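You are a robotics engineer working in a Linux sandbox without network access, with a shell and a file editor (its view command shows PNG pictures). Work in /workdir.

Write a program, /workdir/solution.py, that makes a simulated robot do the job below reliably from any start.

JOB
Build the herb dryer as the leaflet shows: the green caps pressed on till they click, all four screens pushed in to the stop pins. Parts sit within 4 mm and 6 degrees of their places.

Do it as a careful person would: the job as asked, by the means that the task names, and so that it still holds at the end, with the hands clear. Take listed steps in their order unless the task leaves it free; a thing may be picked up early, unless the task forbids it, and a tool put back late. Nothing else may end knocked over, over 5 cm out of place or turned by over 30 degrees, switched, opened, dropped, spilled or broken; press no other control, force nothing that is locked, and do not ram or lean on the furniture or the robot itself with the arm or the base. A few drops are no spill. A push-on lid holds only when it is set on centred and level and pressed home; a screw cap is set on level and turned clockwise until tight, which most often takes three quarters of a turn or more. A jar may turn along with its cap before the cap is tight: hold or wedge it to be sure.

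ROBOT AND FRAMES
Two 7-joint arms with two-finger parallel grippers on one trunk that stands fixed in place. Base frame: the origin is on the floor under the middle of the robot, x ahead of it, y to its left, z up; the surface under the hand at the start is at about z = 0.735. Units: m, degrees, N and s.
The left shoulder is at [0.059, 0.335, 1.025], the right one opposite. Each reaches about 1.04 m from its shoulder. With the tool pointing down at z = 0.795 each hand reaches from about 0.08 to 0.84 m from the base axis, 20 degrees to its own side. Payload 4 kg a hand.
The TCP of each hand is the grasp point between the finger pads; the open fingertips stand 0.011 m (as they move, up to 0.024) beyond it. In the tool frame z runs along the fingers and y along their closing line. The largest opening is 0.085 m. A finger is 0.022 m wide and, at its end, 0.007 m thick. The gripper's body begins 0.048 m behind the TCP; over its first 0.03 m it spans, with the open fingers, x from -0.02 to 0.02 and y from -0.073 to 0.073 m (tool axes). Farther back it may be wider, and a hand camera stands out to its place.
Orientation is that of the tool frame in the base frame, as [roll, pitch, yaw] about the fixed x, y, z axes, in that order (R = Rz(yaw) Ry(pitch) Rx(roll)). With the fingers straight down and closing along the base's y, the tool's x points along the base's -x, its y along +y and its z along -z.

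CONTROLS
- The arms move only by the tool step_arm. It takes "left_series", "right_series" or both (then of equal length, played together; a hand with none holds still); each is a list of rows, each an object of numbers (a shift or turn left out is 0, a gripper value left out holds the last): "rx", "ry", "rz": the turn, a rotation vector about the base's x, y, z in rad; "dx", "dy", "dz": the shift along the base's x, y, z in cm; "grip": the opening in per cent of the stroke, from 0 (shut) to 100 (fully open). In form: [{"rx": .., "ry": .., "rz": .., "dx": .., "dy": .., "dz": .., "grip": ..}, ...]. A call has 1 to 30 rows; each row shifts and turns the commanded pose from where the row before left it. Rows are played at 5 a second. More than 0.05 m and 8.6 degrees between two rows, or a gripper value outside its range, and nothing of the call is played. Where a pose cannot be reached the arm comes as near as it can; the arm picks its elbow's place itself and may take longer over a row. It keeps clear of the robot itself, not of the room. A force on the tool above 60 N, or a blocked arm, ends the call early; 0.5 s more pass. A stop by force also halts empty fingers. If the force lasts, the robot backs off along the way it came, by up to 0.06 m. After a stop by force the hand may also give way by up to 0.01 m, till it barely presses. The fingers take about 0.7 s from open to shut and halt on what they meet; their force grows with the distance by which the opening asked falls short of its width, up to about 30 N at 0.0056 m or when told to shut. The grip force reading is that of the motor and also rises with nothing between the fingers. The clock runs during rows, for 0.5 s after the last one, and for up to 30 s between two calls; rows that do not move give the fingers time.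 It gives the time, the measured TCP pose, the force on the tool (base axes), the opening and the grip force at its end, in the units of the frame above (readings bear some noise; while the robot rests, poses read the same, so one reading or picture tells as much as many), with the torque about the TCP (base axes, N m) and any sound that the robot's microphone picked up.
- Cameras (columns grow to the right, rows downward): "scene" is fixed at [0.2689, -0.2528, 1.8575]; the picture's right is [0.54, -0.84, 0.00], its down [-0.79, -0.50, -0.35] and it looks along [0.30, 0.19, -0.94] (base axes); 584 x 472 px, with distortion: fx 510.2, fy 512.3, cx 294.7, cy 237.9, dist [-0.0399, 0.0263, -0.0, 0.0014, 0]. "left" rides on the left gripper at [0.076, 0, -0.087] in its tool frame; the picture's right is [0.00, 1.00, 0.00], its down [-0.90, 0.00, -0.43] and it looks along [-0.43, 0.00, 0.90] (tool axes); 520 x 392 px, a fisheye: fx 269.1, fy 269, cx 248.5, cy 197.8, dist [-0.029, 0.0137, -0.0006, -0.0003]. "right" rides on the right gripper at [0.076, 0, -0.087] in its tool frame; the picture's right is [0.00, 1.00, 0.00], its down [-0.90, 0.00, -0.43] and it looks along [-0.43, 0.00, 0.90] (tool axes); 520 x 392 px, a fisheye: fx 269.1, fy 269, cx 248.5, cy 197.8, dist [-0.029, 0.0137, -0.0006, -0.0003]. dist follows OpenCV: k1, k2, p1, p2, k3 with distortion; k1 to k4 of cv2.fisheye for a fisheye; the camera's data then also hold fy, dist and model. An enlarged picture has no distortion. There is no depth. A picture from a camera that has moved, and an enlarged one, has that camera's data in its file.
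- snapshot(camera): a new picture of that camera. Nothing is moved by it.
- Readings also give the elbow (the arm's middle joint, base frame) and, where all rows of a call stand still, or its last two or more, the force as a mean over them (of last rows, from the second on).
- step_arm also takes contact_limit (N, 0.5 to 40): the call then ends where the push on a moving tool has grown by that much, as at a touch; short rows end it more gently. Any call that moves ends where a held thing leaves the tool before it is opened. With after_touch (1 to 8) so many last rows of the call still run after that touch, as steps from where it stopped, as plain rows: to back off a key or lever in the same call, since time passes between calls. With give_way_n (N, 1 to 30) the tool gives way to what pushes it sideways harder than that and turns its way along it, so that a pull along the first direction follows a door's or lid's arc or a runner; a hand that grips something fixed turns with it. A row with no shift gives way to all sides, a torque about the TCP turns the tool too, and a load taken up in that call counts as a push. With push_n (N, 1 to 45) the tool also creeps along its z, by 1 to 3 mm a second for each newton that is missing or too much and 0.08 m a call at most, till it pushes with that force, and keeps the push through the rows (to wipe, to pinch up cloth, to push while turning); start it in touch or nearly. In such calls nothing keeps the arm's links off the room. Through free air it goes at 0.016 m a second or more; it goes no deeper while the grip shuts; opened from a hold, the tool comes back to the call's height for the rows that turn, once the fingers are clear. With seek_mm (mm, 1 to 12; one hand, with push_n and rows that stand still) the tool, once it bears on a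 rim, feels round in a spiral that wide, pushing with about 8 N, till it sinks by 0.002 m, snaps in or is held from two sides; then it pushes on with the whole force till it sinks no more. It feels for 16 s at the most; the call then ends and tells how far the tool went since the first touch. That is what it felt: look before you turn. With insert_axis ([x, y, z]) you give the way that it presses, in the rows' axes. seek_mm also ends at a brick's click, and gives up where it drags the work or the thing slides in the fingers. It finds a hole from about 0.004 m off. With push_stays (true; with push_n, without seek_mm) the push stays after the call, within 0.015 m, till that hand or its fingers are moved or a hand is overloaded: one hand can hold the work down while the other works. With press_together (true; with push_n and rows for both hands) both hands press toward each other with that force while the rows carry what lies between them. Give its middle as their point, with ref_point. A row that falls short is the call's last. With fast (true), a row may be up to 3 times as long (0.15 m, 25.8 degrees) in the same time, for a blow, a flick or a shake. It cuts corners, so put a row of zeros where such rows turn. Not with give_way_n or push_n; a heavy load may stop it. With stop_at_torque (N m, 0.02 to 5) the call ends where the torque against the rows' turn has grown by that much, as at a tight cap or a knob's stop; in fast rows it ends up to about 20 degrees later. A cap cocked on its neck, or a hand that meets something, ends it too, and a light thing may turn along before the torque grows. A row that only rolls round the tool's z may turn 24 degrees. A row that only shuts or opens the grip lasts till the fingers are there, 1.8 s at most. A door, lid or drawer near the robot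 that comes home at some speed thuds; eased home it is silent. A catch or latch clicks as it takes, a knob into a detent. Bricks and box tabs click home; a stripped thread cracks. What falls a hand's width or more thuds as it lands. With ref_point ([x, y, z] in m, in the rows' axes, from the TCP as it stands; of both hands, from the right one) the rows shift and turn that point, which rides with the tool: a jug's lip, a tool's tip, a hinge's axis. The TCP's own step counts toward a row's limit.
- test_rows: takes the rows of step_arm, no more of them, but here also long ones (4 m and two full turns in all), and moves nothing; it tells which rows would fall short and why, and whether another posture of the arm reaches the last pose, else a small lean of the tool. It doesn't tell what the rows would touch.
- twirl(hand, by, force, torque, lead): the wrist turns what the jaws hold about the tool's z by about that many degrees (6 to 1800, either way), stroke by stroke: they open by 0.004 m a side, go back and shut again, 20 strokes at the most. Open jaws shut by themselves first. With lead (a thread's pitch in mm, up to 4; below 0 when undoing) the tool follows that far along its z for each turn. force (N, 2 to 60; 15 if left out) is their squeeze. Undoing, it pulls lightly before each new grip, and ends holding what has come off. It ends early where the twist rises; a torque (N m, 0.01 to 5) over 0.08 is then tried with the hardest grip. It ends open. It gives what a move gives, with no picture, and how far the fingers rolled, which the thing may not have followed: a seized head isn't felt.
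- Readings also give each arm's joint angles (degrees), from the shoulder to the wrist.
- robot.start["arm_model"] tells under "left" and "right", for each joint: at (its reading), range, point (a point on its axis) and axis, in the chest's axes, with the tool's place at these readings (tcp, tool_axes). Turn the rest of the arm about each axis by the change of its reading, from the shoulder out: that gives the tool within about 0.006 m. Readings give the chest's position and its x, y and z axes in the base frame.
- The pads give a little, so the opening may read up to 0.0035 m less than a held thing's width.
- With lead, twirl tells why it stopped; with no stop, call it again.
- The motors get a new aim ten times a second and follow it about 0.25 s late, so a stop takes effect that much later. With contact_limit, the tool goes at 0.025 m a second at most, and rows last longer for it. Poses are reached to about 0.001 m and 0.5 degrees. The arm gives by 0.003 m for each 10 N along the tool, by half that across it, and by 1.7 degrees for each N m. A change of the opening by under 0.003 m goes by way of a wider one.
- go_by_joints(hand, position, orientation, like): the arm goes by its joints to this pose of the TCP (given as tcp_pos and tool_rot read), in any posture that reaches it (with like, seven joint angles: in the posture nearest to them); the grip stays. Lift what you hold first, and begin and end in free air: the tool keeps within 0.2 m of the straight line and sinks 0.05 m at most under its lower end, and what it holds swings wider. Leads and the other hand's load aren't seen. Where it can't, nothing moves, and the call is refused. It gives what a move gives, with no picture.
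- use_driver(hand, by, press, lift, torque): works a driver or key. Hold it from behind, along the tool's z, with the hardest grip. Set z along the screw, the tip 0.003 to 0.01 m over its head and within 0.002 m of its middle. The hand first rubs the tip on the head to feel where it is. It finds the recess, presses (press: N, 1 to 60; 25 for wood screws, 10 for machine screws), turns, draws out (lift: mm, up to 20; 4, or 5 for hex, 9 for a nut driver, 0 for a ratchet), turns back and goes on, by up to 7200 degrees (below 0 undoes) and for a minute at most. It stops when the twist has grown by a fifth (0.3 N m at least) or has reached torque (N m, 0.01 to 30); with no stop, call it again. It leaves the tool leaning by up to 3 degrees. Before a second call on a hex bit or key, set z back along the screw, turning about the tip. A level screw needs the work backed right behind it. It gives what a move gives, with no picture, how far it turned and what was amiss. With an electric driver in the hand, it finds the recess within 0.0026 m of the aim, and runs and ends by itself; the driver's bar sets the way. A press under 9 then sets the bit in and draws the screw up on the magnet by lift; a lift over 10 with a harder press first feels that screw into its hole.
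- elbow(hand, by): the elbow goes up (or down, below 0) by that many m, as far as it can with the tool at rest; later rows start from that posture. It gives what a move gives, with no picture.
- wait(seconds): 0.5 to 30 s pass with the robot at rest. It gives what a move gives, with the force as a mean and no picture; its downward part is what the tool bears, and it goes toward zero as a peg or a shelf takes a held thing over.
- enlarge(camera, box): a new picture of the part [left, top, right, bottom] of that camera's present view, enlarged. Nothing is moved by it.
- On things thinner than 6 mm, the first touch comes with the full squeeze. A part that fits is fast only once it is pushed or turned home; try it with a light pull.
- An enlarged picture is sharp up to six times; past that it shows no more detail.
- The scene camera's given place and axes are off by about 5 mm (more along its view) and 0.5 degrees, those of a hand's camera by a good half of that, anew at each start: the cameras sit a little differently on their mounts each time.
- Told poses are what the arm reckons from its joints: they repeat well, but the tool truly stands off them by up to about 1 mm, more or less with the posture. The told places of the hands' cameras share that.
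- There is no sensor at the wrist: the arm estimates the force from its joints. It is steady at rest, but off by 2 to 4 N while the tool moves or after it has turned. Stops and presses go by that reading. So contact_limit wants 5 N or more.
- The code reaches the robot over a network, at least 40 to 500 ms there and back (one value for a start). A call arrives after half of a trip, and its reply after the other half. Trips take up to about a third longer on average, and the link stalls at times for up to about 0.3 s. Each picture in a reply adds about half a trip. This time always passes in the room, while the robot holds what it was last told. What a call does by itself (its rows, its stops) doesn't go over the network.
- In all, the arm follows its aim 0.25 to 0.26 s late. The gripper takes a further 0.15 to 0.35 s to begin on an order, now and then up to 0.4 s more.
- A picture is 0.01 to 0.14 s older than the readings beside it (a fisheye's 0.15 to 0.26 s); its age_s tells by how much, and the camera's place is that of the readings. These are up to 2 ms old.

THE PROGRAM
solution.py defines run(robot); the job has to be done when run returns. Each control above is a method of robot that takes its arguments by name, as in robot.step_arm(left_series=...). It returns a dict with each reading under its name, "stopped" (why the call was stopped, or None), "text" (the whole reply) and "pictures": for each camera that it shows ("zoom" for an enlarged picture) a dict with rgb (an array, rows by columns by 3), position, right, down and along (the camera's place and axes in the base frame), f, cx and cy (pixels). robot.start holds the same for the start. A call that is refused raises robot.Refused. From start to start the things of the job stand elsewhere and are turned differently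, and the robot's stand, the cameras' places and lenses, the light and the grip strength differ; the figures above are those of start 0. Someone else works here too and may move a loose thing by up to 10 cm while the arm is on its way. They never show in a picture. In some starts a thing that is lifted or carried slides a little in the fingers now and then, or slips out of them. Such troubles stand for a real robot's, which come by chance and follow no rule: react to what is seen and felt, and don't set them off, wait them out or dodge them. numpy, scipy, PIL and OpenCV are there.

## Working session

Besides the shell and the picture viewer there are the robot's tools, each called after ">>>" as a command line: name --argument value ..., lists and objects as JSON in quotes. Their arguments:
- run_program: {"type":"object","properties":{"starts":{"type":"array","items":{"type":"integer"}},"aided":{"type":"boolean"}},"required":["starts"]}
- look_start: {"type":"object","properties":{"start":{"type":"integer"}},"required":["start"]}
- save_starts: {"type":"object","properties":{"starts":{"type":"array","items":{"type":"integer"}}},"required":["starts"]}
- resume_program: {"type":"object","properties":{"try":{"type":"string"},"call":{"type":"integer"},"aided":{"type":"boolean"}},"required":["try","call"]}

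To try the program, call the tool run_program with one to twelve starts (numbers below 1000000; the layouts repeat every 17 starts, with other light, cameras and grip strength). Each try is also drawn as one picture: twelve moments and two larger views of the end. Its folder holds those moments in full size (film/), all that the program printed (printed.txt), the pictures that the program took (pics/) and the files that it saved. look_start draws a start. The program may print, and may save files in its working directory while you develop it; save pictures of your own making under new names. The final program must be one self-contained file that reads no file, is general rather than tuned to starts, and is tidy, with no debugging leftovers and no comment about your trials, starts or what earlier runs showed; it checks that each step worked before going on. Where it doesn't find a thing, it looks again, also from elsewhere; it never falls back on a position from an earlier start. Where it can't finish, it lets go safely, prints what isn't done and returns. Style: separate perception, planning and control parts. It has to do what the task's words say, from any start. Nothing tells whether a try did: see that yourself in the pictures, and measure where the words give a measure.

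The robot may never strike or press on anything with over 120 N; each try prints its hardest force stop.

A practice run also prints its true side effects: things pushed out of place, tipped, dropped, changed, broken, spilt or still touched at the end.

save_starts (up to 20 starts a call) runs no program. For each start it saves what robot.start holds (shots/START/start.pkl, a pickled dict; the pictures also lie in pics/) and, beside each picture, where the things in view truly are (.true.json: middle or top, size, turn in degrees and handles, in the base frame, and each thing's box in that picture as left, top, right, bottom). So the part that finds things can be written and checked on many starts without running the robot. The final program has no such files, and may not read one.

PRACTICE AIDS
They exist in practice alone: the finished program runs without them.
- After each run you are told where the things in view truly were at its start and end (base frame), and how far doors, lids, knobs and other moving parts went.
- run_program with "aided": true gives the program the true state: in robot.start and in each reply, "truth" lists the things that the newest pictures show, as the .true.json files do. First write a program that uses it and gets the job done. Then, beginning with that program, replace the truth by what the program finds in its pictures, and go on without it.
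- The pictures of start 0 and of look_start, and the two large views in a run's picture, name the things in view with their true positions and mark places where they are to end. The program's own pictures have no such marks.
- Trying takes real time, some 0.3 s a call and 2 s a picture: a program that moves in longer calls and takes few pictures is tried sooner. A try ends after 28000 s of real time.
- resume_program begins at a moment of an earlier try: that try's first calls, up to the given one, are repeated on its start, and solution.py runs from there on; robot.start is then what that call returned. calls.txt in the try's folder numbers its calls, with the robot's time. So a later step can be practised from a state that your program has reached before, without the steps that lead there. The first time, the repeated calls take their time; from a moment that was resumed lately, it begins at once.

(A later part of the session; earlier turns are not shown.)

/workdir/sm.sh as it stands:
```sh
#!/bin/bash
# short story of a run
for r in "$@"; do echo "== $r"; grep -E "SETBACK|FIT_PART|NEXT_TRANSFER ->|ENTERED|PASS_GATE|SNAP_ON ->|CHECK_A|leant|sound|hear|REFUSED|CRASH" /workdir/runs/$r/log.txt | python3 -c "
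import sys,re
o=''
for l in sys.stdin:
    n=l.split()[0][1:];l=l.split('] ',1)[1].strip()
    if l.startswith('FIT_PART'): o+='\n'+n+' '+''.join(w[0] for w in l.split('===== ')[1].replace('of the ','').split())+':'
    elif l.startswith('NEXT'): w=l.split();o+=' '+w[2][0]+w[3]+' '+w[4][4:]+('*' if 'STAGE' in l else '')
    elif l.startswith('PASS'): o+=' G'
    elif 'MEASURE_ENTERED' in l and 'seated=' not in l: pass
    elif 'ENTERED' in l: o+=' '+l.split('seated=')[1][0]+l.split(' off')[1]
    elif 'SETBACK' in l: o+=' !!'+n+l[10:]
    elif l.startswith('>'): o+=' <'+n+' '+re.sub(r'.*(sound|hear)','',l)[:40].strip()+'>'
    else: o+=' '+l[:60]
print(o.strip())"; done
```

>>> run_program --starts '[17,18,19,20,21,22,25,26,28,30,31,33]' --aided true

```text
start 17: the program ran to its end; ended at 2396 s after 1295 calls; force stops 0; side effects: none; picture: runs/016_start17/film.png
truly, at the start (base frame, m): side frame middle [0.631, 0.249, 0.837], turned -90.0 degrees; top rail middle [0.501, -0.084, 0.75], turned -90.0 degrees; stop pin middle [0.517, 0.257, 0.839], turned -90.0 degrees; side frame middle [0.631, -0.418, 0.837], turned 90.0 degrees; top rail middle [0.446, -0.084, 0.75], turned -90.0 degrees; stop pin middle [0.515, -0.425, 0.839], turned -90.0 degrees; gauze screen middle [0.484, 0.131, 0.752], turned -90.0 degrees; gauze screen middle [0.468, -0.283, 0.752], turned 9.0 degrees; gauze screen middle [0.638, 0.131, 0.752], turned -90.0 degrees; gauze screen middle [0.638, -0.299, 0.752], turned -90.0 degrees; green cap middle [0.574, 0.289, 0.753], turned 154.0 degrees; green cap middle [0.563, -0.517, 0.744], turned 58.0 degrees; green cap middle [0.703, 0.354, 0.744], turned 142.0 degrees; green cap middle [0.41, -0.546, 0.744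], turned -94.0 degrees; dryer work board middle [0.561, -0.084, 0.762], turned -90.0 degrees; dryer base middle [0.621, -0.084, 0.757], turned -90.0 degrees
truly, at the end (base frame, m): side frame middle [0.622, -0.008, 0.845], turned -90.0 degrees; top rail middle [0.67, -0.085, 0.923], turned 90.0 degrees; stop pin middle [0.671, -0.05, 0.85], turned -15.0 degrees; side frame middle [0.622, -0.16, 0.845], turned 90.0 degrees; top rail middle [0.573, -0.084, 0.923], turned -90.0 degrees; stop pin middle [0.671, -0.121, 0.85], turned -83.0 degrees; gauze screen middle [0.605, -0.085, 0.852], turned -90.0 degrees; gauze screen middle [0.605, -0.084, 0.884], turned -90.0 degrees; gauze screen middle [0.605, -0.085, 0.788], turned -90.0 degrees; gauze screen middle [0.605, -0.085, 0.82], turned -90.0 degrees; green cap middle [0.67, -0.165, 0.938], turned 4.0 degrees; green cap middle [0.574, -0.004, 0.938], turned -10.0 degrees; green cap middle [0.67, -0.004, 0.938], turned 172.0 degrees; green cap middle [0.574, -0.165, 0.938], turned 15.0 degrees
right cap of the rear rail: the green cap is not where it was
solution.py:2342: UserWarning: Gimbal lock detected. Setting third angle to zero since it is not possible to uniquely determine all angles.
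  if after: _log(name.upper(), '->', after(s, r, *a))
right cap of the rear rail: the green cap does not go in
The herb dryer is built.
calls 1294 clock 2396 real 4652 cpu 574

start 18: the program ran to its end; ended at 1836 s after 976 calls; force stops 0; side effects: none; picture: runs/016_start18/film.png
truly, at the start (base frame, m): side frame middle [0.631, 0.349, 0.837], turned -90.0 degrees; top rail middle [0.501, 0.016, 0.75], turned -90.0 degrees; stop pin middle [0.517, 0.357, 0.839], turned -90.0 degrees; side frame middle [0.631, -0.317, 0.837], turned 90.0 degrees; top rail middle [0.446, 0.016, 0.75], turned -90.0 degrees; stop pin middle [0.515, -0.325, 0.839], turned -90.0 degrees; gauze screen middle [0.484, 0.231, 0.752], turned -90.0 degrees; gauze screen middle [0.484, -0.199, 0.752], turned -90.0 degrees; gauze screen middle [0.677, 0.227, 0.752], turned -176.0 degrees; gauze screen middle [0.698, -0.184, 0.752], turned -4.0 degrees; green cap middle [0.568, 0.401, 0.753], turned -118.0 degrees; green cap middle [0.39, -0.163, 0.744], turned 176.0 degrees; green cap middle [0.39, 0.093, 0.744], turned -152.0 degrees; green cap middle [0.505, -0.368, 0.753], turned -107.0 degrees; dryer work board middle [0.561, 0.016, 0.762], turned -90.0 degrees; dryer base middle [0.621, 0.016, 0.757], turned -90.0 degrees
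truly, at the end (base frame, m): side frame middle [0.621, 0.092, 0.845], turned -90.0 degrees; top rail middle [0.67, 0.016, 0.923], turned 90.0 degrees; stop pin middle [0.671, 0.052, 0.849], turned 164.0 degrees; side frame middle [0.621, -0.06, 0.845], turned 90.0 degrees; top rail middle [0.573, 0.016, 0.923], turned -90.0 degrees; stop pin middle [0.671, -0.018, 0.849], turned 15.0 degrees; gauze screen middle [0.605, 0.016, 0.788], turned -90.0 degrees; gauze screen middle [0.605, 0.016, 0.82], turned -90.0 degrees; gauze screen middle [0.605, 0.017, 0.884], turned -90.0 degrees; gauze screen middle [0.605, 0.016, 0.852], turned -90.0 degrees; green cap middle [0.573, 0.096, 0.938], turned -103.0 degrees; green cap middle [0.669, -0.064, 0.938], turned -139.0 degrees; green cap middle [0.669, 0.097, 0.938], turned -47.0 degrees; green cap middle [0.573, -0.065, 0.938], turned -77.0 degrees
The herb dryer is built.
calls 973 clock 1836 real 3639 cpu 350

start 19: the program ran to its end; ended at 787 s after 420 calls; force stops 0; side effects: none; picture: runs/016_start19/film.png
truly, at the start (base frame, m): side frame middle [0.681, 0.349, 0.837], turned -90.0 degrees; top rail middle [0.451, 0.003, 0.745], turned -90.0 degrees; stop pin middle [0.567, 0.357, 0.839], turned -90.0 degrees; side frame middle [0.681, -0.318, 0.837], turned 90.0 degrees; top rail middle [0.496, 0.016, 0.75], turned -90.0 degrees; stop pin middle [0.565, -0.325, 0.839], turned -90.0 degrees; gauze screen middle [0.534, 0.231, 0.752], turned -90.0 degrees; gauze screen middle [0.534, -0.199, 0.752], turned -90.0 degrees; gauze screen middle [0.723, 0.23, 0.752], turned -151.0 degrees; gauze screen middle [0.716, -0.207, 0.752], turned 8.0 degrees; green cap middle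 [0.668, 0.506, 0.744], turned -170.0 degrees; green cap middle [0.705, -0.374, 0.753], turned -138.0 degrees; green cap middle [0.707, 0.468, 0.744], turned 89.0 degrees; green cap middle [0.622, -0.475, 0.744], turned -94.0 degrees; dryer work board middle [0.611, 0.016, 0.762], turned -90.0 degrees; dryer base middle [0.671, 0.016, 0.757], turned -90.0 degrees
truly, at the end (base frame, m): side frame middle [0.671, 0.092, 0.845], turned -90.0 degrees; top rail middle [0.719, 0.016, 0.923], turned 90.0 degrees; stop pin middle [0.567, 0.357, 0.839], turned -90.0 degrees; side frame middle [0.671, -0.061, 0.845], turned 90.0 degrees; top rail middle [0.567, 0.02, 0.75], turned -91.0 degrees; stop pin middle [0.565, -0.325, 0.839], turned -90.0 degrees; gauze screen middle [0.534, 0.231, 0.752], turned -90.0 degrees; gauze screen middle [0.534, -0.199, 0.752], turned -90.0 degrees; gauze screen middle [0.723, 0.23, 0.752], turned -151.0 degrees; gauze screen middle [0.716, -0.207, 0.752], turned 8.0 degrees; green cap middle [0.668, 0.506, 0.744], turned -170.0 degrees; green cap middle [0.705, -0.374, 0.753], turned -138.0 degrees; green cap middle [0.707, 0.468, 0.744], turned 89.0 degrees; green cap middle [0.622, -0.475, 0.744], turned -94.0 degrees; dryer work board middle [0.611, 0.016, 0.762], turned -90.0 degrees; dryer base middle [0.671, 0.016, 0.757], turned -90.0 degrees
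rear rail: the top rail is not where it was
rear rail: no grasp brings the top rail to its place
front rail: no grasp brings the top rail to its place
front rail: no grasp brings the top rail to its place
front rail: no grasp brings the top rail to its place
front rail: no grasp brings the top rail to its place
                            ^^^^^^^^^^^^^^^^^^^^^^^^^^^^^^^^^^^^^^^
RuntimeError: too many setbacks

calls 420 clock 787 real 1505 cpu 210

start 20: the program ran to its end; ended at 415 s after 206 calls; force stops 4, the hardest at 67 N; side effects: none; picture: runs/016_start20/film.png
truly, at the start (base frame, m): side frame middle [0.481, 0.249, 0.837], turned -90.0 degrees; top rail middle [0.317, -0.105, 0.75], turned -83.0 degrees; stop pin middle [0.367, 0.257, 0.839], turned -90.0 degrees; side frame middle [0.481, -0.418, 0.837], turned 90.0 degrees; top rail middle [0.263, -0.103, 0.75], turned -87.0 degrees; stop pin middle [0.365, -0.425, 0.839], turned -90.0 degrees; gauze screen middle [0.334, 0.131, 0.752], turned -90.0 degrees; gauze screen middle [0.334, -0.299, 0.752], turned -90.0 degrees; gauze screen middle [0.488, 0.131, 0.752], turned -90.0 degrees; gauze screen middle [0.488, -0.299, 0.752], turned -90.0 degrees; green cap middle [0.354, 0.405, 0.744], turned -153.0 degrees; green cap middle [0.585, -0.54, 0.744], turned 167.0 degrees; green cap middle [0.32, 0.364, 0.744], turned -172.0 degrees; green cap middle [0.489, -0.465, 0.753], turned 132.0 degrees; dryer base middle [0.471, -0.084, 0.757], turned -90.0 degrees; dryer leaflet middle [0.765, -0.215, 0.868], turned -84.0 degrees
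truly, at the end (base frame, m): side frame middle [0.471, -0.008, 0.845], turned -90.0 degrees; top rail middle [0.317, -0.105, 0.75], turned -83.0 degrees; stop pin middle [0.367, 0.257, 0.839], turned -90.0 degrees; side frame middle [0.471, -0.16, 0.845], turned 90.0 degrees; top rail middle [0.263, -0.103, 0.75], turned -87.0 degrees; stop pin middle [0.365, -0.425, 0.839], turned -90.0 degrees; gauze screen middle [0.334, 0.131, 0.752], turned -90.0 degrees; gauze screen middle [0.334, -0.299, 0.752], turned -90.0 degrees; gauze screen middle [0.488, 0.131, 0.752], turned -90.0 degrees; gauze screen middle [0.488, -0.299, 0.752], turned -90.0 degrees; green cap middle [0.354, 0.405, 0.744], turned -153.0 degrees; green cap middle [0.585, -0.54, 0.744], turned 167.0 degrees; green cap middle [0.32, 0.364, 0.744], turned -172.0 degrees; green cap middle [0.489, -0.465, 0.753], turned 132.0 degrees
rear rail: no grasp brings the top rail to its place
rear rail: the right arm was stopped: stopped (right hand): the force on the tool passed its limit at 67 N (the readings are from after the stop); the commanded pose is now the measured one
rear rail: the right arm was stopped: stopped (right hand): the force on the tool passed its limit at 60 N (the readings are from after the stop); the commanded pose is now the measured one
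rear rail: the right arm was stopped: stopped (right hand): the force on the tool passed its limit at 60 N (the readings are from after the stop); the commanded pose is now the measured one
rear rail: the right arm was stopped: stopped (right hand): the force on the tool passed its limit at 60 N (the readings are from after the stop); the commanded pose is now the measured one
Stopped because the rear rail could not be fitted. Not done: rear rail, front rail, right cap of the rear rail, left cap of the rear rail, right cap of the front rail, left cap of the front rail, right stop pin, left stop pin, screen 1, screen 2, screen 3, screen 4.
calls 206 clock 414 real 810 cpu 89

start 21: the program ran to its end; ended at 1832 s after 991 calls; force stops 0; side effects: none; picture: runs/016_start21/film.png
truly, at the start (base frame, m): side frame middle [0.631, 0.249, 0.837], turned -90.0 degrees; top rail middle [0.507, -0.071, 0.75], turned -95.0 degrees; stop pin middle [0.517, 0.257, 0.839], turned -90.0 degrees; side frame middle [0.631, -0.418, 0.837], turned 90.0 degrees; top rail middle [0.446, -0.084, 0.75], turned -90.0 degrees; stop pin middle [0.515, -0.425, 0.839], turned -90.0 degrees; gauze screen middle [0.484, 0.131, 0.752], turned -90.0 degrees; gauze screen middle [0.47, -0.33, 0.752], turned -174.0 degrees; gauze screen middle [0.638, 0.131, 0.752], turned -90.0 degrees; gauze screen middle [0.66, -0.309, 0.752], turned 162.0 degrees; green cap middle [0.539, 0.296, 0.753], turned -140.0 degrees; green cap middle [0.609, -0.558, 0.744], turned 83.0 degrees; green cap middle [0.428, 0.251, 0.753], turned -90.0 degrees; green cap middle [0.478, -0.54, 0.744], turned -37.0 degrees; dryer work board middle [0.561, -0.084, 0.762], turned -90.0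 degrees; dryer base middle [0.621, -0.084, 0.757], turned -90.0 degrees
truly, at the end (base frame, m): side frame middle [0.622, -0.008, 0.845], turned -90.0 degrees; top rail middle [0.67, -0.084, 0.923], turned -90.0 degrees; stop pin middle [0.671, -0.048, 0.85], turned 165.0 degrees; side frame middle [0.622, -0.16, 0.845], turned 90.0 degrees; top rail middle [0.574, -0.084, 0.923], turned -90.0 degrees; stop pin middle [0.671, -0.119, 0.85], turned -4.0 degrees; gauze screen middle [0.605, -0.084, 0.82], turned -90.0 degrees; gauze screen middle [0.606, -0.084, 0.852], turned -90.0 degrees; gauze screen middle [0.605, -0.084, 0.788], turned -90.0 degrees; gauze screen middle [0.606, -0.084, 0.884], turned -90.0 degrees; green cap middle [0.574, -0.004, 0.938], turned -95.0 degrees; green cap middle [0.67, -0.164, 0.938], turned 174.0 degrees; green cap middle [0.67, -0.004, 0.938], turned -166.0 degrees; green cap middle [0.574, -0.165, 0.938], turned 8.0 degrees; door lever middle [0.139, 0.572, 1.021], turned to -0.0 degrees (shut 0.0, open 40.0)
truly, parts that move: door lever turns from 0 (shut) to 40 (open) degrees: -0 at the start, -0 to -0 on the way, -0 at the end
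The herb dryer is built.
calls 989 clock 1832 real 3554 cpu 358

start 22: the program ran to its end; ended at 1755 s after 998 calls; force stops 0; side effects: none; picture: runs/016_start22/film.png
truly, at the start (base frame, m): side frame middle [0.531, 0.299, 0.837], turned -90.0 degrees; top rail middle [0.401, -0.034, 0.75], turned -90.0 degrees; stop pin middle [0.417, 0.307, 0.839], turned -90.0 degrees; side frame middle [0.531, -0.368, 0.837], turned 90.0 degrees; top rail middle [0.346, -0.034, 0.75], turned -90.0 degrees; stop pin middle [0.415, -0.375, 0.839], turned -90.0 degrees; gauze screen middle [0.384, 0.181, 0.752], turned -90.0 degrees; gauze screen middle [0.372, -0.244, 0.752], turned -77.0 degrees; gauze screen middle [0.538, 0.181, 0.752], turned -90.0 degrees; gauze screen middle [0.538, -0.249, 0.752], turned -90.0 degrees; green cap middle [0.453, 0.345, 0.753], turned -127.0 degrees; green cap middle [0.392, -0.447, 0.744], turned 180.0 degrees; green cap middle [0.521, 0.376, 0.744], turned -119.0 degrees; green cap middle [0.616, -0.497, 0.744], turned -50.0 degrees; dryer base middle [0.521, -0.034, 0.757], turned -90.0 degrees; dryer work board middle [0.461, -0.034, 0.762], turned -90.0 degrees
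truly, at the end (base frame, m): side frame middle [0.522, 0.042, 0.845], turned -90.0 degrees; top rail middle [0.57, -0.034, 0.923], turned -90.0 degrees; stop pin middle [0.571, 0.001, 0.85], turned 15.0 degrees; side frame middle [0.521, -0.11, 0.845], turned 90.0 degrees; top rail middle [0.474, -0.034, 0.923], turned -90.0 degrees; stop pin middle [0.571, -0.071, 0.85], turned -144.0 degrees; gauze screen middle [0.506, -0.034, 0.852], turned -90.0 degrees; gauze screen middle [0.506, -0.033, 0.884], turned -90.0 degrees; gauze screen middle [0.505, -0.034, 0.82], turned -90.0 degrees; gauze screen middle [0.505, -0.034, 0.788], turned -90.0 degrees; green cap middle [0.569, -0.115, 0.938], turned -97.0 degrees; green cap middle [0.474, 0.047, 0.938], turned -159.0 degrees; green cap middle [0.57, 0.046, 0.938], turned -135.0 degrees; green cap middle [0.473, -0.115, 0.938], turned -49.0 degrees; door lever middle [0.039, 0.622, 1.021], turned to -0.0 degrees (shut 0.0, open 40.0)
truly, parts that move: door lever turns from 0 (shut) to 40 (open) degrees: -0 at the start, -0 to -0 on the way, -0 at the end
The herb dryer is built.
calls 997 clock 1755 real 3620 cpu 416

start 25: the program ran to its end; ended at 1946 s after 1067 calls; force stops 0; side effects: dryer screen1 on the floor; picture: runs/016_start25/film.png
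truly, at the start (base frame, m): side frame middle [0.531, 0.199, 0.837], turned -90.0 degrees; top rail middle [0.401, -0.134, 0.75], turned -90.0 degrees; stop pin middle [0.417, 0.207, 0.839], turned -90.0 degrees; side frame middle [0.531, -0.468, 0.837], turned 90.0 degrees; top rail middle [0.291, -0.172, 0.741], turned -88.0 degrees; stop pin middle [0.415, -0.475, 0.839], turned -90.0 degrees; gauze screen middle [0.384, 0.081, 0.752], turned -90.0 degrees; gauze screen middle [0.384, -0.349, 0.752], turned -90.0 degrees; gauze screen middle [0.538, 0.081, 0.752], turned -90.0 degrees; gauze screen middle [0.538, -0.349, 0.752], turned -90.0 degrees; green cap middle [0.315, 0.187, 0.753], turned -86.0 degrees; green cap middle [0.522, -0.547, 0.744], turned -5.0 degrees; green cap middle [0.341, 0.331, 0.744], turned 94.0 degrees; green cap middle [0.286, -0.302, 0.744], turned 25.0 degrees; dryer base middle [0.521, -0.134, 0.757], turned -90.0 degrees; dryer work board middle [0.461, -0.134, 0.762], turned -90.0 degrees
truly, at the end (base frame, m): side frame middle [0.521, -0.058, 0.845], turned -90.0 degrees; top rail middle [0.57, -0.134, 0.923], turned -90.0 degrees; stop pin middle [0.571, -0.1, 0.85], turned 164.0 degrees; side frame middle [0.521, -0.21, 0.845], turned 90.0 degrees; top rail middle [0.473, -0.134, 0.923], turned -90.0 degrees; stop pin middle [0.571, -0.169, 0.849], turned 33.0 degrees; gauze screen middle [0.506, -0.134, 0.852], turned -90.0 degrees; gauze screen middle [-0.134, -0.409, 0.008], turned -72.0 degrees; gauze screen middle [0.505, -0.135, 0.82], turned -90.0 degrees; gauze screen middle [0.505, -0.134, 0.788], turned -90.0 degrees; green cap middle [0.473, -0.054, 0.938], turned 166.0 degrees; green cap middle [0.569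, -0.214, 0.938], turned 139.0 degrees; green cap middle [0.569, -0.054, 0.938], turned 169.0 degrees; green cap middle [0.473, -0.214, 0.938], turned -142.0 degrees; dryer work board middle [0.461, -0.134, 0.762], turned -90.0 degrees; dryer base middle [0.521, -0.134, 0.757], turned -90.0 degrees
screen 1: the left arm has no free path
screen 3: the screen left the fingers
screen 3: the left arm was stopped: stopped (left hand): the held thing left the tool; the commanded pose is now the measured one
screen 4: no screen that fits is in sight
screen 4: no screen that fits is in sight
screen 4: no screen that fits is in sight
                            ^^^^^^^^^^^^^^^^^^^^^^^^^^^^^^^^^^^^^^^
RuntimeError: too many setbacks

calls 1067 clock 1946 real 4084 cpu 599

start 26: the program ran to its end; ended at 2043 s after 1022 calls; force stops 0; side effects: none; picture: runs/016_start26/film.png
truly, at the start (base frame, m): side frame middle [0.531, 0.399, 0.837], turned -90.0 degrees; top rail middle [0.379, 0.049, 0.75], turned -93.0 degrees; stop pin middle [0.417, 0.407, 0.839], turned -90.0 degrees; side frame middle [0.531, -0.268, 0.837], turned 90.0 degrees; top rail middle [0.671, 0.003, 0.741], turned -98.0 degrees; stop pin middle [0.415, -0.275, 0.839], turned -90.0 degrees; gauze screen middle [0.348, 0.269, 0.752], turned 83.0 degrees; gauze screen middle [0.384, -0.149, 0.752], turned -90.0 degrees; gauze screen middle [0.522, 0.273, 0.752], turned -169.0 degrees; gauze screen middle [0.538, -0.149, 0.752], turned -90.0 degrees; green cap middle [0.357, 0.522, 0.744], turned 56.0 degrees; green cap middle [0.484, -0.403, 0.744], turned -62.0 degrees; green cap middle [0.548, 0.437, 0.753], turned 156.0 degrees; green cap middle [0.387, -0.331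, 0.753], turned 87.0 degrees; dryer work board middle [0.461, 0.066, 0.762], turned -90.0 degrees; dryer base middle [0.521, 0.066, 0.757], turned -90.0 degrees
truly, at the end (base frame, m): side frame middle [0.521, 0.142, 0.845], turned -90.0 degrees; top rail middle [0.473, 0.065, 0.923], turned -90.0 degrees; stop pin middle [0.571, 0.102, 0.85], turned 135.0 degrees; side frame middle [0.521, -0.01, 0.845], turned 90.0 degrees; top rail middle [0.57, 0.066, 0.923], turned -90.0 degrees; stop pin middle [0.571, 0.032, 0.85], turned 30.0 degrees; gauze screen middle [0.506, 0.066, 0.884], turned -90.0 degrees; gauze screen middle [0.505, 0.067, 0.788], turned -90.0 degrees; gauze screen middle [0.506, 0.066, 0.852], turned -90.0 degrees; gauze screen middle [0.505, 0.067, 0.82], turned -90.0 degrees; green cap middle [0.473, 0.146, 0.938], turned 96.0 degrees; green cap middle [0.569, -0.015, 0.938], turned -32.0 degrees; green cap middle [0.569, 0.146, 0.938], turned 126.0 degrees; green cap middle [0.473, -0.015, 0.938], turned 102.0 degrees
left cap of the front rail: the green cap left the fingers
left cap of the front rail: the left arm was stopped: stopped (left hand): the held thing left the tool; the commanded pose is now the measured one
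solution.py:2342: UserWarning: Gimbal lock detected. Setting third angle to zero since it is not possible to uniquely determine all angles.
  if after: _log(name.upper(), '->', after(s, r, *a))
screen 1: the screen left the fingers
The herb dryer is built.
calls 1017 clock 2043 real 3980 cpu 466

start 28: the program ran to its end; ended at 2395 s after 1384 calls; force stops 0; side effects: none; picture: runs/016_start28/film.png
truly, at the start (base frame, m): side frame middle [0.631, 0.249, 0.837], turned -90.0 degrees; top rail middle [0.501, -0.084, 0.75], turned -90.0 degrees; stop pin middle [0.517, 0.257, 0.839], turned -90.0 degrees; side frame middle [0.631, -0.418, 0.837], turned 90.0 degrees; top rail middle [0.391, 0.027, 0.741], turned 92.0 degrees; stop pin middle [0.515, -0.425, 0.839], turned -90.0 degrees; gauze screen middle [0.484, 0.131, 0.752], turned -90.0 degrees; gauze screen middle [0.484, -0.299, 0.752], turned -90.0 degrees; gauze screen middle [0.694, 0.116, 0.752], turned 88.0 degrees; gauze screen middle [0.638, -0.299, 0.752], turned -90.0 degrees; green cap middle [0.807, 0.202, 0.744], turned 123.0 degrees; green cap middle [0.571, -0.553, 0.744], turned -162.0 degrees; green cap middle [0.457, 0.327, 0.744], turned -43.0 degrees; green cap middle [0.573, -0.464, 0.753], turned 64.0 degrees; dryer work board middle [0.561, -0.084, 0.762], turned -90.0 degrees; dryer base middle [0.621, -0.084, 0.757], turned -90.0 degrees
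truly, at the end (base frame, m): side frame middle [0.621, -0.008, 0.845], turned -90.0 degrees; top rail middle [0.67, -0.084, 0.923], turned 90.0 degrees; stop pin middle [0.671, -0.05, 0.849], turned 164.0 degrees; side frame middle [0.622, -0.16, 0.845], turned 90.0 degrees; top rail middle [0.574, -0.085, 0.923], turned 90.0 degrees; stop pin middle [0.671, -0.119, 0.849], turned -19.0 degrees; gauze screen middle [0.605, -0.084, 0.852], turned -90.0 degrees; gauze screen middle [0.605, -0.085, 0.82], turned -90.0 degrees; gauze screen middle [0.605, -0.084, 0.884], turned -90.0 degrees; gauze screen middle [0.605, -0.083, 0.788], turned -90.0 degrees; green cap middle [0.573, -0.004, 0.938], turned 109.0 degrees; green cap middle [0.67, -0.165, 0.938], turned 169.0 degrees; green cap middle [0.669, -0.004, 0.938], turned 2.0 degrees; green cap middle [0.574, -0.165, 0.938], turned 48.0 degrees
right stop pin: the stop pin does not go in
solution.py:2342: UserWarning: Gimbal lock detected. Setting third angle to zero since it is not possible to uniquely determine all angles.
  if after: _log(name.upper(), '->', after(s, r, *a))
right stop pin: the fingers did not close on the stop pin
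right stop pin: the fingers did not close on the stop pin
right stop pin: the left arm has no free path
The herb dryer is built.
calls 1384 clock 2395 real 4666 cpu 506

start 30: the program ran to its end; ended at 2143 s after 1154 calls; force stops 0; side effects: none; picture: runs/016_start30/film.png
truly, at the start (base frame, m): side frame middle [0.531, 0.399, 0.837], turned -90.0 degrees; top rail middle [0.401, 0.066, 0.75], turned -90.0 degrees; stop pin middle [0.417, 0.407, 0.839], turned -90.0 degrees; side frame middle [0.531, -0.268, 0.837], turned 90.0 degrees; top rail middle [0.322, 0.068, 0.75], turned -93.0 degrees; stop pin middle [0.415, -0.275, 0.839], turned -90.0 degrees; gauze screen middle [0.384, 0.281, 0.752], turned -90.0 degrees; gauze screen middle [0.384, -0.149, 0.752], turned -90.0 degrees; gauze screen middle [0.538, 0.281, 0.752], turned -90.0 degrees; gauze screen middle [0.538, -0.149, 0.752], turned -90.0 degrees; green cap middle [0.336, 0.462, 0.753], turned -175.0 degrees; green cap middle [0.313, -0.399, 0.744], turned 37.0 degrees; green cap middle [0.585, 0.525, 0.744], turned -135.0 degrees; green cap middle [0.629, -0.307, 0.746], turned -141.0 degrees; dryer base middle [0.521, 0.066, 0.757], turned -90.0 degrees; dryer work board middle [0.461, 0.066, 0.762], turned -90.0 degrees
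truly, at the end (base frame, m): side frame middle [0.521, 0.142, 0.845], turned -90.0 degrees; top rail middle [0.57, 0.065, 0.923], turned -90.0 degrees; stop pin middle [0.571, 0.1, 0.85], turned -29.0 degrees; side frame middle [0.521, -0.01, 0.845], turned 90.0 degrees; top rail middle [0.474, 0.066, 0.923], turned -90.0 degrees; stop pin middle [0.571, 0.03, 0.849], turned 30.0 degrees; gauze screen middle [0.505, 0.066, 0.852], turned -90.0 degrees; gauze screen middle [0.505, 0.066, 0.884], turned -90.0 degrees; gauze screen middle [0.505, 0.065, 0.788], turned -90.0 degrees; gauze screen middle [0.505, 0.066, 0.82], turned -90.0 degrees; green cap middle [0.473, 0.146, 0.938], turned -161.0 degrees; green cap middle [0.569, -0.015, 0.938], turned -173.0 degrees; green cap middle [0.569, 0.146, 0.938], turned -166.0 degrees; green cap middle [0.473, -0.015, 0.938], turned 113.0 degrees; door lever middle [0.039, 0.722, 1.021], turned to -0.0 degrees (shut 0.0, open 40.0)
truly, parts that move: door lever turns from 0 (shut) to 40 (open) degrees: -0 at the start, -0 to -0 on the way, -0 at the end
right cap of the rear rail: the green cap is not where it was
right cap of the front rail: no green cap that fits is in sight
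The herb dryer is built.
calls 1154 clock 2142 real 4326 cpu 487

start 31: the program ran to its end; ended at 2137 s after 1076 calls; force stops 0; side effects: none; picture: runs/016_start31/film.png
truly, at the start (base frame, m): side frame middle [0.531, 0.299, 0.837], turned -90.0 degrees; top rail middle [0.401, -0.034, 0.75], turned -90.0 degrees; stop pin middle [0.417, 0.307, 0.839], turned -90.0 degrees; side frame middle [0.531, -0.368, 0.837], turned 90.0 degrees; top rail middle [0.346, -0.034, 0.75], turned -90.0 degrees; stop pin middle [0.415, -0.375, 0.839], turned -90.0 degrees; gauze screen middle [0.384, 0.181, 0.752], turned -90.0 degrees; gauze screen middle [0.384, -0.249, 0.752], turned -90.0 degrees; gauze screen middle [0.643, 0.153, 0.749], turned 2.0 degrees; gauze screen middle [0.538, -0.249, 0.752], turned -90.0 degrees; green cap middle [0.533, 0.169, 0.753], turned 77.0 degrees; green cap middle [0.287, -0.188, 0.744], turned -42.0 degrees; green cap middle [0.421, 0.442, 0.744], turned -17.0 degrees; green cap middle [0.504, -0.407, 0.753], turned 158.0 degrees; dryer base middle [0.521, -0.034, 0.757], turned -90.0 degrees; dryer work board middle [0.461, -0.034, 0.762], turned -90.0 degrees
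truly, at the end (base frame, m): side frame middle [0.521, 0.042, 0.845], turned -90.0 degrees; top rail middle [0.57, -0.034, 0.923], turned -90.0 degrees; stop pin middle [0.571, 0.002, 0.85], turned 119.0 degrees; side frame middle [0.522, -0.11, 0.845], turned 90.0 degrees; top rail middle [0.473, -0.034, 0.923], turned -90.0 degrees; stop pin middle [0.571, -0.068, 0.85], turned 45.0 degrees; gauze screen middle [0.505, -0.033, 0.82], turned -90.0 degrees; gauze screen middle [0.505, -0.033, 0.852], turned -90.0 degrees; gauze screen middle [0.505, -0.034, 0.884], turned -90.0 degrees; gauze screen middle [0.505, -0.034, 0.788], turned -90.0 degrees; green cap middle [0.473, 0.046, 0.938], turned 81.0 degrees; green cap middle [0.57, -0.114, 0.938], turned -42.0 degrees; green cap middle [0.569, 0.046, 0.938], turned -46.0 degrees; green cap middle [0.474, -0.115, 0.938], turned -172.0 degrees
left stop pin: the stop pin left the fingers
The herb dryer is built.
calls 1076 clock 2137 real 4142 cpu 479

start 33: the program ran to its end; ended at 2237 s after 1019 calls; force stops 0; side effects: none; picture: runs/016_start33/film.png
truly, at the start (base frame, m): side frame middle [0.531, 0.249, 0.837], turned -90.0 degrees; top rail middle [0.401, -0.084, 0.75], turned -90.0 degrees; stop pin middle [0.417, 0.257, 0.839], turned -90.0 degrees; side frame middle [0.531, -0.418, 0.837], turned 90.0 degrees; top rail middle [0.346, -0.084, 0.75], turned -90.0 degrees; stop pin middle [0.415, -0.425, 0.839], turned -90.0 degrees; gauze screen middle [0.384, 0.131, 0.752], turned -90.0 degrees; gauze screen middle [0.384, -0.299, 0.752], turned -90.0 degrees; gauze screen middle [0.538, 0.131, 0.752], turned -90.0 degrees; gauze screen middle [0.538, -0.299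, 0.752], turned -90.0 degrees; green cap middle [0.64, 0.097, 0.744], turned -83.0 degrees; green cap middle [0.471, -0.535, 0.744], turned 82.0 degrees; green cap middle [0.644, 0.293, 0.744], turned -30.0 degrees; green cap middle [0.366, -0.593, 0.744], turned -66.0 degrees; dryer base middle [0.521, -0.084, 0.757], turned -90.0 degrees; dryer work board middle [0.461, -0.084, 0.762], turned -90.0 degrees
truly, at the end (base frame, m): side frame middle [0.521, -0.008, 0.845], turned -90.0 degrees; top rail middle [0.57, -0.084, 0.923], turned -90.0 degrees; stop pin middle [0.571, -0.048, 0.85], turned 176.0 degrees; side frame middle [0.522, -0.16, 0.845], turned 90.0 degrees; top rail middle [0.474, -0.084, 0.923], turned -90.0 degrees; stop pin middle [0.571, -0.119, 0.85], turned 33.0 degrees; gauze screen middle [0.505, -0.083, 0.852], turned -90.0 degrees; gauze screen middle [0.505, -0.084, 0.884], turned -90.0 degrees; gauze screen middle [0.505, -0.084, 0.788], turned -90.0 degrees; gauze screen middle [0.505, -0.084, 0.82], turned -90.0 degrees; green cap middle [0.473, -0.004, 0.938], turned -82.0 degrees; green cap middle [0.57, -0.165, 0.938], turned 128.0 degrees; green cap middle [0.569, -0.004, 0.938], turned 27.0 degrees; green cap middle [0.474, -0.164, 0.938], turned 9.0 degrees; door lever middle [0.039, 0.572, 1.021], turned to -0.0 degrees (shut 0.0, open 40.0)
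truly, parts that move: door lever turns from 0 (shut) to 40 (open) degrees: -0 at the start, -0 to -0 on the way, -0 at the end
solution.py:2342: UserWarning: Gimbal lock detected. Setting third angle to zero since it is not possible to uniquely determine all angles.
  if after: _log(name.upper(), '->', after(s, r, *a))
screen 4: the hand met something on its way to the screen
The herb dryer is built.
calls 1019 clock 2237 real 4284 cpu 492
```

```bash
cd /workdir; ./sm.sh 016_start{17,19,20,25,26,28,30,33} | sed 's/SNAP_ON -> [a-z]* cap of the [a-z]* rail//g; s/-0\.0/0/g; s/0\.0/0/g' | awk '/^==/ || /!!/ || /F\(/ || /REFUSED/ || /pop/ || /leant/ || /False/' | cut -c1-330; grep -c "heard: snap" runs/016*/log.txt | paste -s; grep -h -o "heard: [a-z]*" runs/016*/log.txt | sort | uniq -c
```

```text
== 016_start17
337 rcrr: r30v/-90>60^/-60 154* r24/177>15v/-135 205 !!379 pick the green cap is not where it was
403 rcrr: r15v/15>15v/135 264 G  False
460 rcrr: r0/120>90v/90 230 G !!599 pass_gate the green cap does not go in
1157 s4: r30^/99>30^/0 169 REFUSED go_by_joints it found no way there; nothing moved {' G T(0.8 1.5 0.7)(0.6 0.4 0.4) CHECK_ASSEMBLY
== 016_start19
171 rr: l30v/90>30v/90 125 !!188 pick the top rail is not where it was
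212 rr: !!220 next_transfer no grasp brings the top rail to its place
332 fr: !!342 next_transfer no grasp brings the top rail to its place
361 fr: !!369 next_transfer no grasp brings the top rail to its place
386 fr: !!394 next_transfer no grasp brings the top rail to its place
412 fr: !!420 next_transfer no grasp brings the top rail to its place CRASH Traceback (most recent call last):
== 016_start20
168 rr: !!180 next_transfer no grasp brings the top rail to its place !!200 survey the right arm was stopped: stopped (right hand): the force on the tool passed its limit at 67 N (the readings are from after the stop); the commanded pose is now the measured one !!201 survey the right arm was stopped: stopped (right hand): the fo
== 016_start25
305 rcrr: r15v/-15>15v/90 264 G  False G <372 d: snap stopped in row 8 (right hand): t>  True
423 lcrr: l15v/-60>15v/-165 264 G  False G <513 d: snap>  True
711 s1: l45^/0>45^/0 168 !!740 fit_part the left arm has no free path
865 s3: l15^/0>15^/0 217 !!894 fit_part the screen left the fingers <895 d: thud stopped (left hand): the held th> !!895 survey the left arm was stopped: stopped (left hand): the held thing left the tool; the commanded pose is now the measured one
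988 s4: !!988 fit_part no screen that fits is in sight
1033 s4: !!1033 fit_part no screen that fits is in sight
1067 s4: !!1067 fit_part no screen that fits is in sight CRASH Traceback (most recent call last):
== 016_start26
310 rcrr: r15v/-75>15v/-75 264 G  False G <380 d: snap>  True
468 lcfr: l0/105>0/-150 287 REFUSED go_by_joints it found no way there; nothing moved {' REFUSED go_by_joints it found no way there; nothing moved {' <492 d: thud> !!492 fit_part the green cap left the fingers !!493 survey the left arm was stopped: stopped (left hand): the held thing left the tool; the commanded pose is now the 
741 s1: r30v/-180>30v/180 169 !!762 pick the screen left the fingers
885 s3: l15^/-79>15^/-0 217 REFUSED go_by_joints it found no way there; nothing moved {' REFUSED go_by_joints it found no way there; nothing moved {' G T(1.8 -0.4 -0.1)(0.1 -0.2 -0.1)
938 s4: l30^/173>30^/-0 169 REFUSED go_by_joints it found no way there; nothing moved {' G T(1.0 0 -0.4)(-0.1 0.1 -0.4) CHECK_ASSEMBLY
== 016_start28
336 rcrr: r15v/-90>15v/-120 253 G  False G <402 d: snap>  True
447 lcrr: l30v/-165>30v/180 204 G  False G <516 d: snap>  True
581 rsp: r32v/59>30v/165 177 G !!739 pass_gate the stop pin does not go in
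775 rsp: r2/119>2/150 250* r28v/151>60^/-29 149 !!820 pick the fingers did not close on the stop pin
838 rsp: r1/149>2/150 180* r28v/152>60^/-29 149 !!884 pick the fingers did not close on the stop pin
903 rsp: r4v/-29>2/-30 216* r28v/149>60^/-29 149 G G T(-0.4 -3.2 0.8)(1.1 -0.7 0)UNSEEN !!993 inspect the left arm has no free path
== 016_start30
325 rcrr: r6^/31>75^/105 182 !!340 pick the green cap is not where it was
447 rcfr: r7v/-1>30^/120 221* l1/-135>0/180 287 G  False G  False
588 rcfr: l15v/60>15v/60 264 G  False G <652 d: snap stopped in row 8 (left hand): th>  True
656 rcfr: !!656 fit_part no green cap that fits is in sight
== 016_start33
352 lcrr: l15v/180>15v/180 264 G  False G <418 d: snap>  True
848 s4: r15v/-0>15v/30 217* !!869 pick the hand met something on its way to the screen
runs/016_start17/log.txt:4	runs/016_start18/log.txt:4	runs/016_start19/log.txt:0	runs/016_start20/log.txt:0	runs/016_start21/log.txt:4	runs/016_start22/log.txt:4	runs/016_start25/log.txt:4	runs/016_start26/log.txt:4	runs/016_start28/log.txt:4	runs/016_start30/log.txt:4	runs/016_start31/log.txt:4	runs/016_start33/log.txt:4
     40 heard: snap
      2 heard: thud
```

```bash
cd /workdir && python3 lg.py 016_start20 160 206 'wait|#' | cut -c1-200 | head -60
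```

```text
160 T frame (471 -7 850) -90.0 1
160 l rows3(0 0.8 -9.2) L7.0 (470.6 -1.6 921.9) F(-1 1 1) gap9.2
161 T frame (471 -7 846) -90.0 1
161 l rows8(-0.2 -0.1 -7.2) L7.0 (469.4 -1.1 917.7) F(0 0 1) gap9.2 TOUCH8
162 T frame (471 -8 846) -90.0 0
162 l rows4(0.5 -1.0 -3.8) L7.0 (470.0 -2.3 917.8) F(0 3 0) gap9.2 TOUCH4
163 T frame (471 -8 845) -90.0 0
163 l rows1(0 0 0) grip29 (470.1 -2.2 917.8) F(0 1 -1) gap25.2
164 l rows5(0.2 1.1 45.0) (469.6 -1.2 962.8) F(1 0 -2) gap25.2
168 MEASURE_ENTERED 
168 LINE_UP 
168 LINE_UP -(-0.1 -0.1 0) (0 0 0.1)
168 MEASURE_ENTERED -seen=True (470.3 -3.7 751.8)(0 0.2 180.0) ENTERED seated=True off(0.2 -0.4 0.7)(0 -0.2 -0.2)
168 FIT_PART ===== rear rail
168 INSPECT 
169 l J (467.3 179.0 1075.4) F(0 0 -2) gap25.2
170 l J (389.4 305.3 1117.8) F(1 1 -1) gap25.2
171 l J (299.9 355.7 1079.5) F(-1 1 0) gap25.2
172 r J (282.0 -44.3 898.7) F(3 0 -4) gap25.2
175 r J (434.4 -52.4 1068.3) F(3 2 -7) gap25.2
176 r J (554.1 -20.0 1205.7) F(6 2 -8) gap25.2
177 r J (452.7 -98.7 1088.6) F(5 2 -6) gap25.2
178 r J (309.1 -145.9 897.9) F(5 1 -3) gap25.2
180 INSPECT -(262.9 -103.8 749.2)(0 0 3.2)
180 NEXT_TRANSFER 
180 SETBACK in next_transfer no grasp brings the rail to its place
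180 FREE_HANDS 
180 SURVEY 
181 r J (396.4 33.1 1198.7) F(4 2 -8) gap25.2
182 r J (693.9 -60.1 1283.1) F(6 2 -9) gap25.2
183 r J (687.4 -79.9 1203.1) F(5 1 -7) gap25.2
184 r J (409.2 45.5 1070.5) F(2 1 -3) gap25.2
185 r rows1(0 0 0) grip100 (409.4 45.4 1070.8) F(2 1 -3) gap84.8
188 r J (413.7 -201.4 1070.2) F(2 1 -2) gap84.8
191 r J (535.6 -61.6 1137.1) F(3 1 -2) gap84.8
192 r J (764.7 -131.4 1307.1) F(1 3 -1) gap84.8
193 r J (765.0 -456.4 1277.8) F(3 4 0) gap84.8
194 r J (634.5 -558.3 1163.3) F(2 2 0) gap84.8
195 r J (453.6 -511.8 1070.2) F(4 1 -4) gap84.8
198 r J (609.8 -608.9 1215.2) F(3 0 -2) gap84.8
199 r J (699.1 -555.2 1478.5) F(2 1 0) gap84.8
200 r J (711.3 -530.8 1518.1) F(-2 -2 -10) gap84.8 stops so far: 1, the hardest at 67 N stopped (right hand): the force on the tool passed its limit at 67 N (the readings are from after the stop); the
200 SETBACK in survey the right arm was stopped: stopped (right hand): the force on the tool passed its limit at 67 N (the readings are from after the stop); the commanded pose is now the measured one
200 FREE_HANDS 
200 SURVEY 
201 r J (717.6 -509.2 1518.2) F(2 3 -5) gap82.1 stops so far: 2, the hardest at 67 N stopped (right hand): the force on the tool passed its limit at 60 N (the readings are from after the stop); the co
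201 SETBACK in survey the right arm was stopped: stopped (right hand): the force on the tool passed its limit at 60 N (the readings are from after the stop); the commanded pose is now the measured one
201 FREE_HANDS 
201 SURVEY 
202 r J (723.9 -486.5 1519.2) F(-7 2 -12) gap84.8 stops so far: 3, the hardest at 67 N stopped (right hand): the force on the tool passed its limit at 60 N (the readings are from after the stop); the 
202 SETBACK in survey the right arm was stopped: stopped (right hand): the force on the tool passed its limit at 60 N (the readings are from after the stop); the commanded pose is now the measured one
202 FREE_HANDS 
202 SURVEY 
203 r J (725.4 -477.1 1521.1) F(-8 -1 -13) gap84.8 stops so far: 4, the hardest at 67 N stopped (right hand): the force on the tool passed its limit at 60 N (the readings are from after the stop); the
203 SETBACK in survey the right arm was stopped: stopped (right hand): the force on the tool passed its limit at 60 N (the readings are from after the stop); the commanded pose is now the measured one
203 FREE_HANDS 
204 r J (669.9 -407.8 1437.2) F(4 3 -4) gap84.8 stops so far: 4, the hardest at 67 N
205 r J (534.6 -456.1 1261.8) F(4 1 -2) gap84.8 stops so far: 4, the hardest at 67 N
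206 r J (340.2 -524.3 1079.7) F(1 -1 -2) gap84.8 stops so far: 4, the hardest at 67 N
```

View /workdir/runs/016_start20/film.png

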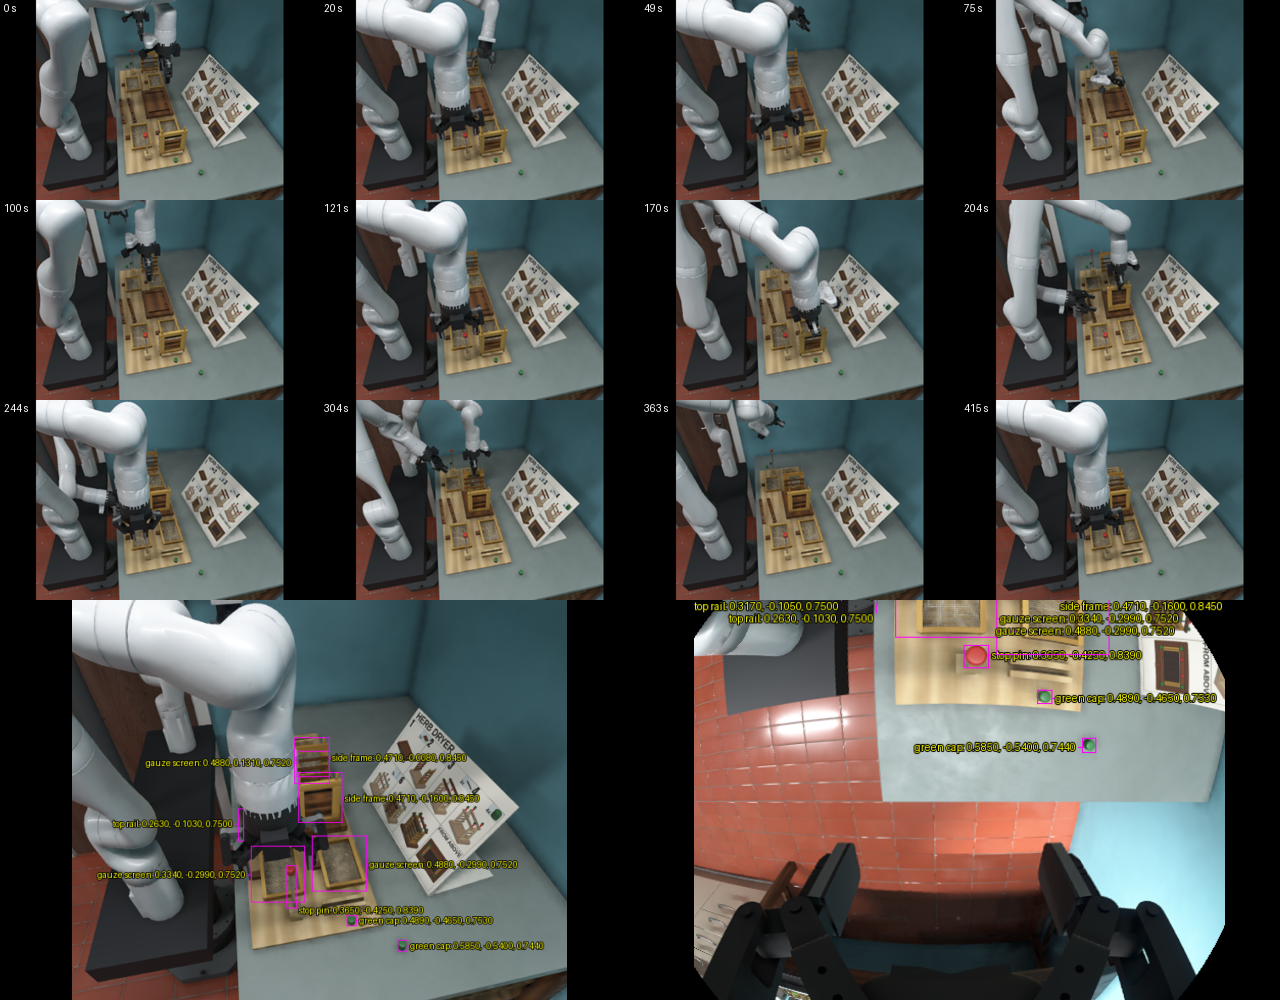

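```bash
cd /workdir && sed -n '172,206p' runs/016_start20/calls.txt | grep go_by | cut -c1-330; ls runs/016_start20/film
```

```text
172 335.9 s go_by_joints
175 340.9 s go_by_joints
176 344.1 s go_by_joints
177 347.2 s go_by_joints
178 349.5 s go_by_joints
181 363.4 s go_by_joints
182 367.1 s go_by_joints
183 369.7 s go_by_joints
184 372.7 s go_by_joints
188 378.4 s go_by_joints
191 382.5 s go_by_joints
192 385.8 s go_by_joints
193 388.9 s go_by_joints
194 391.2 s go_by_joints
195 393.5 s go_by_joints
198 397.5 s go_by_joints
199 399.9 s go_by_joints
200 401.6 s go_by_joints
201 403.1 s go_by_joints
202 404.8 s go_by_joints
203 406.4 s go_by_joints
204 409.1 s go_by_joints
205 412.1 s go_by_joints
206 414.5 s go_by_joints
00_0s.png
01_20s.png
02_49s.png
03_75s.png
04_100s.png
05_121s.png
06_170s.png
07_204s.png
08_244s.png
09_304s.png
10_363s.png
11_415s.png
```

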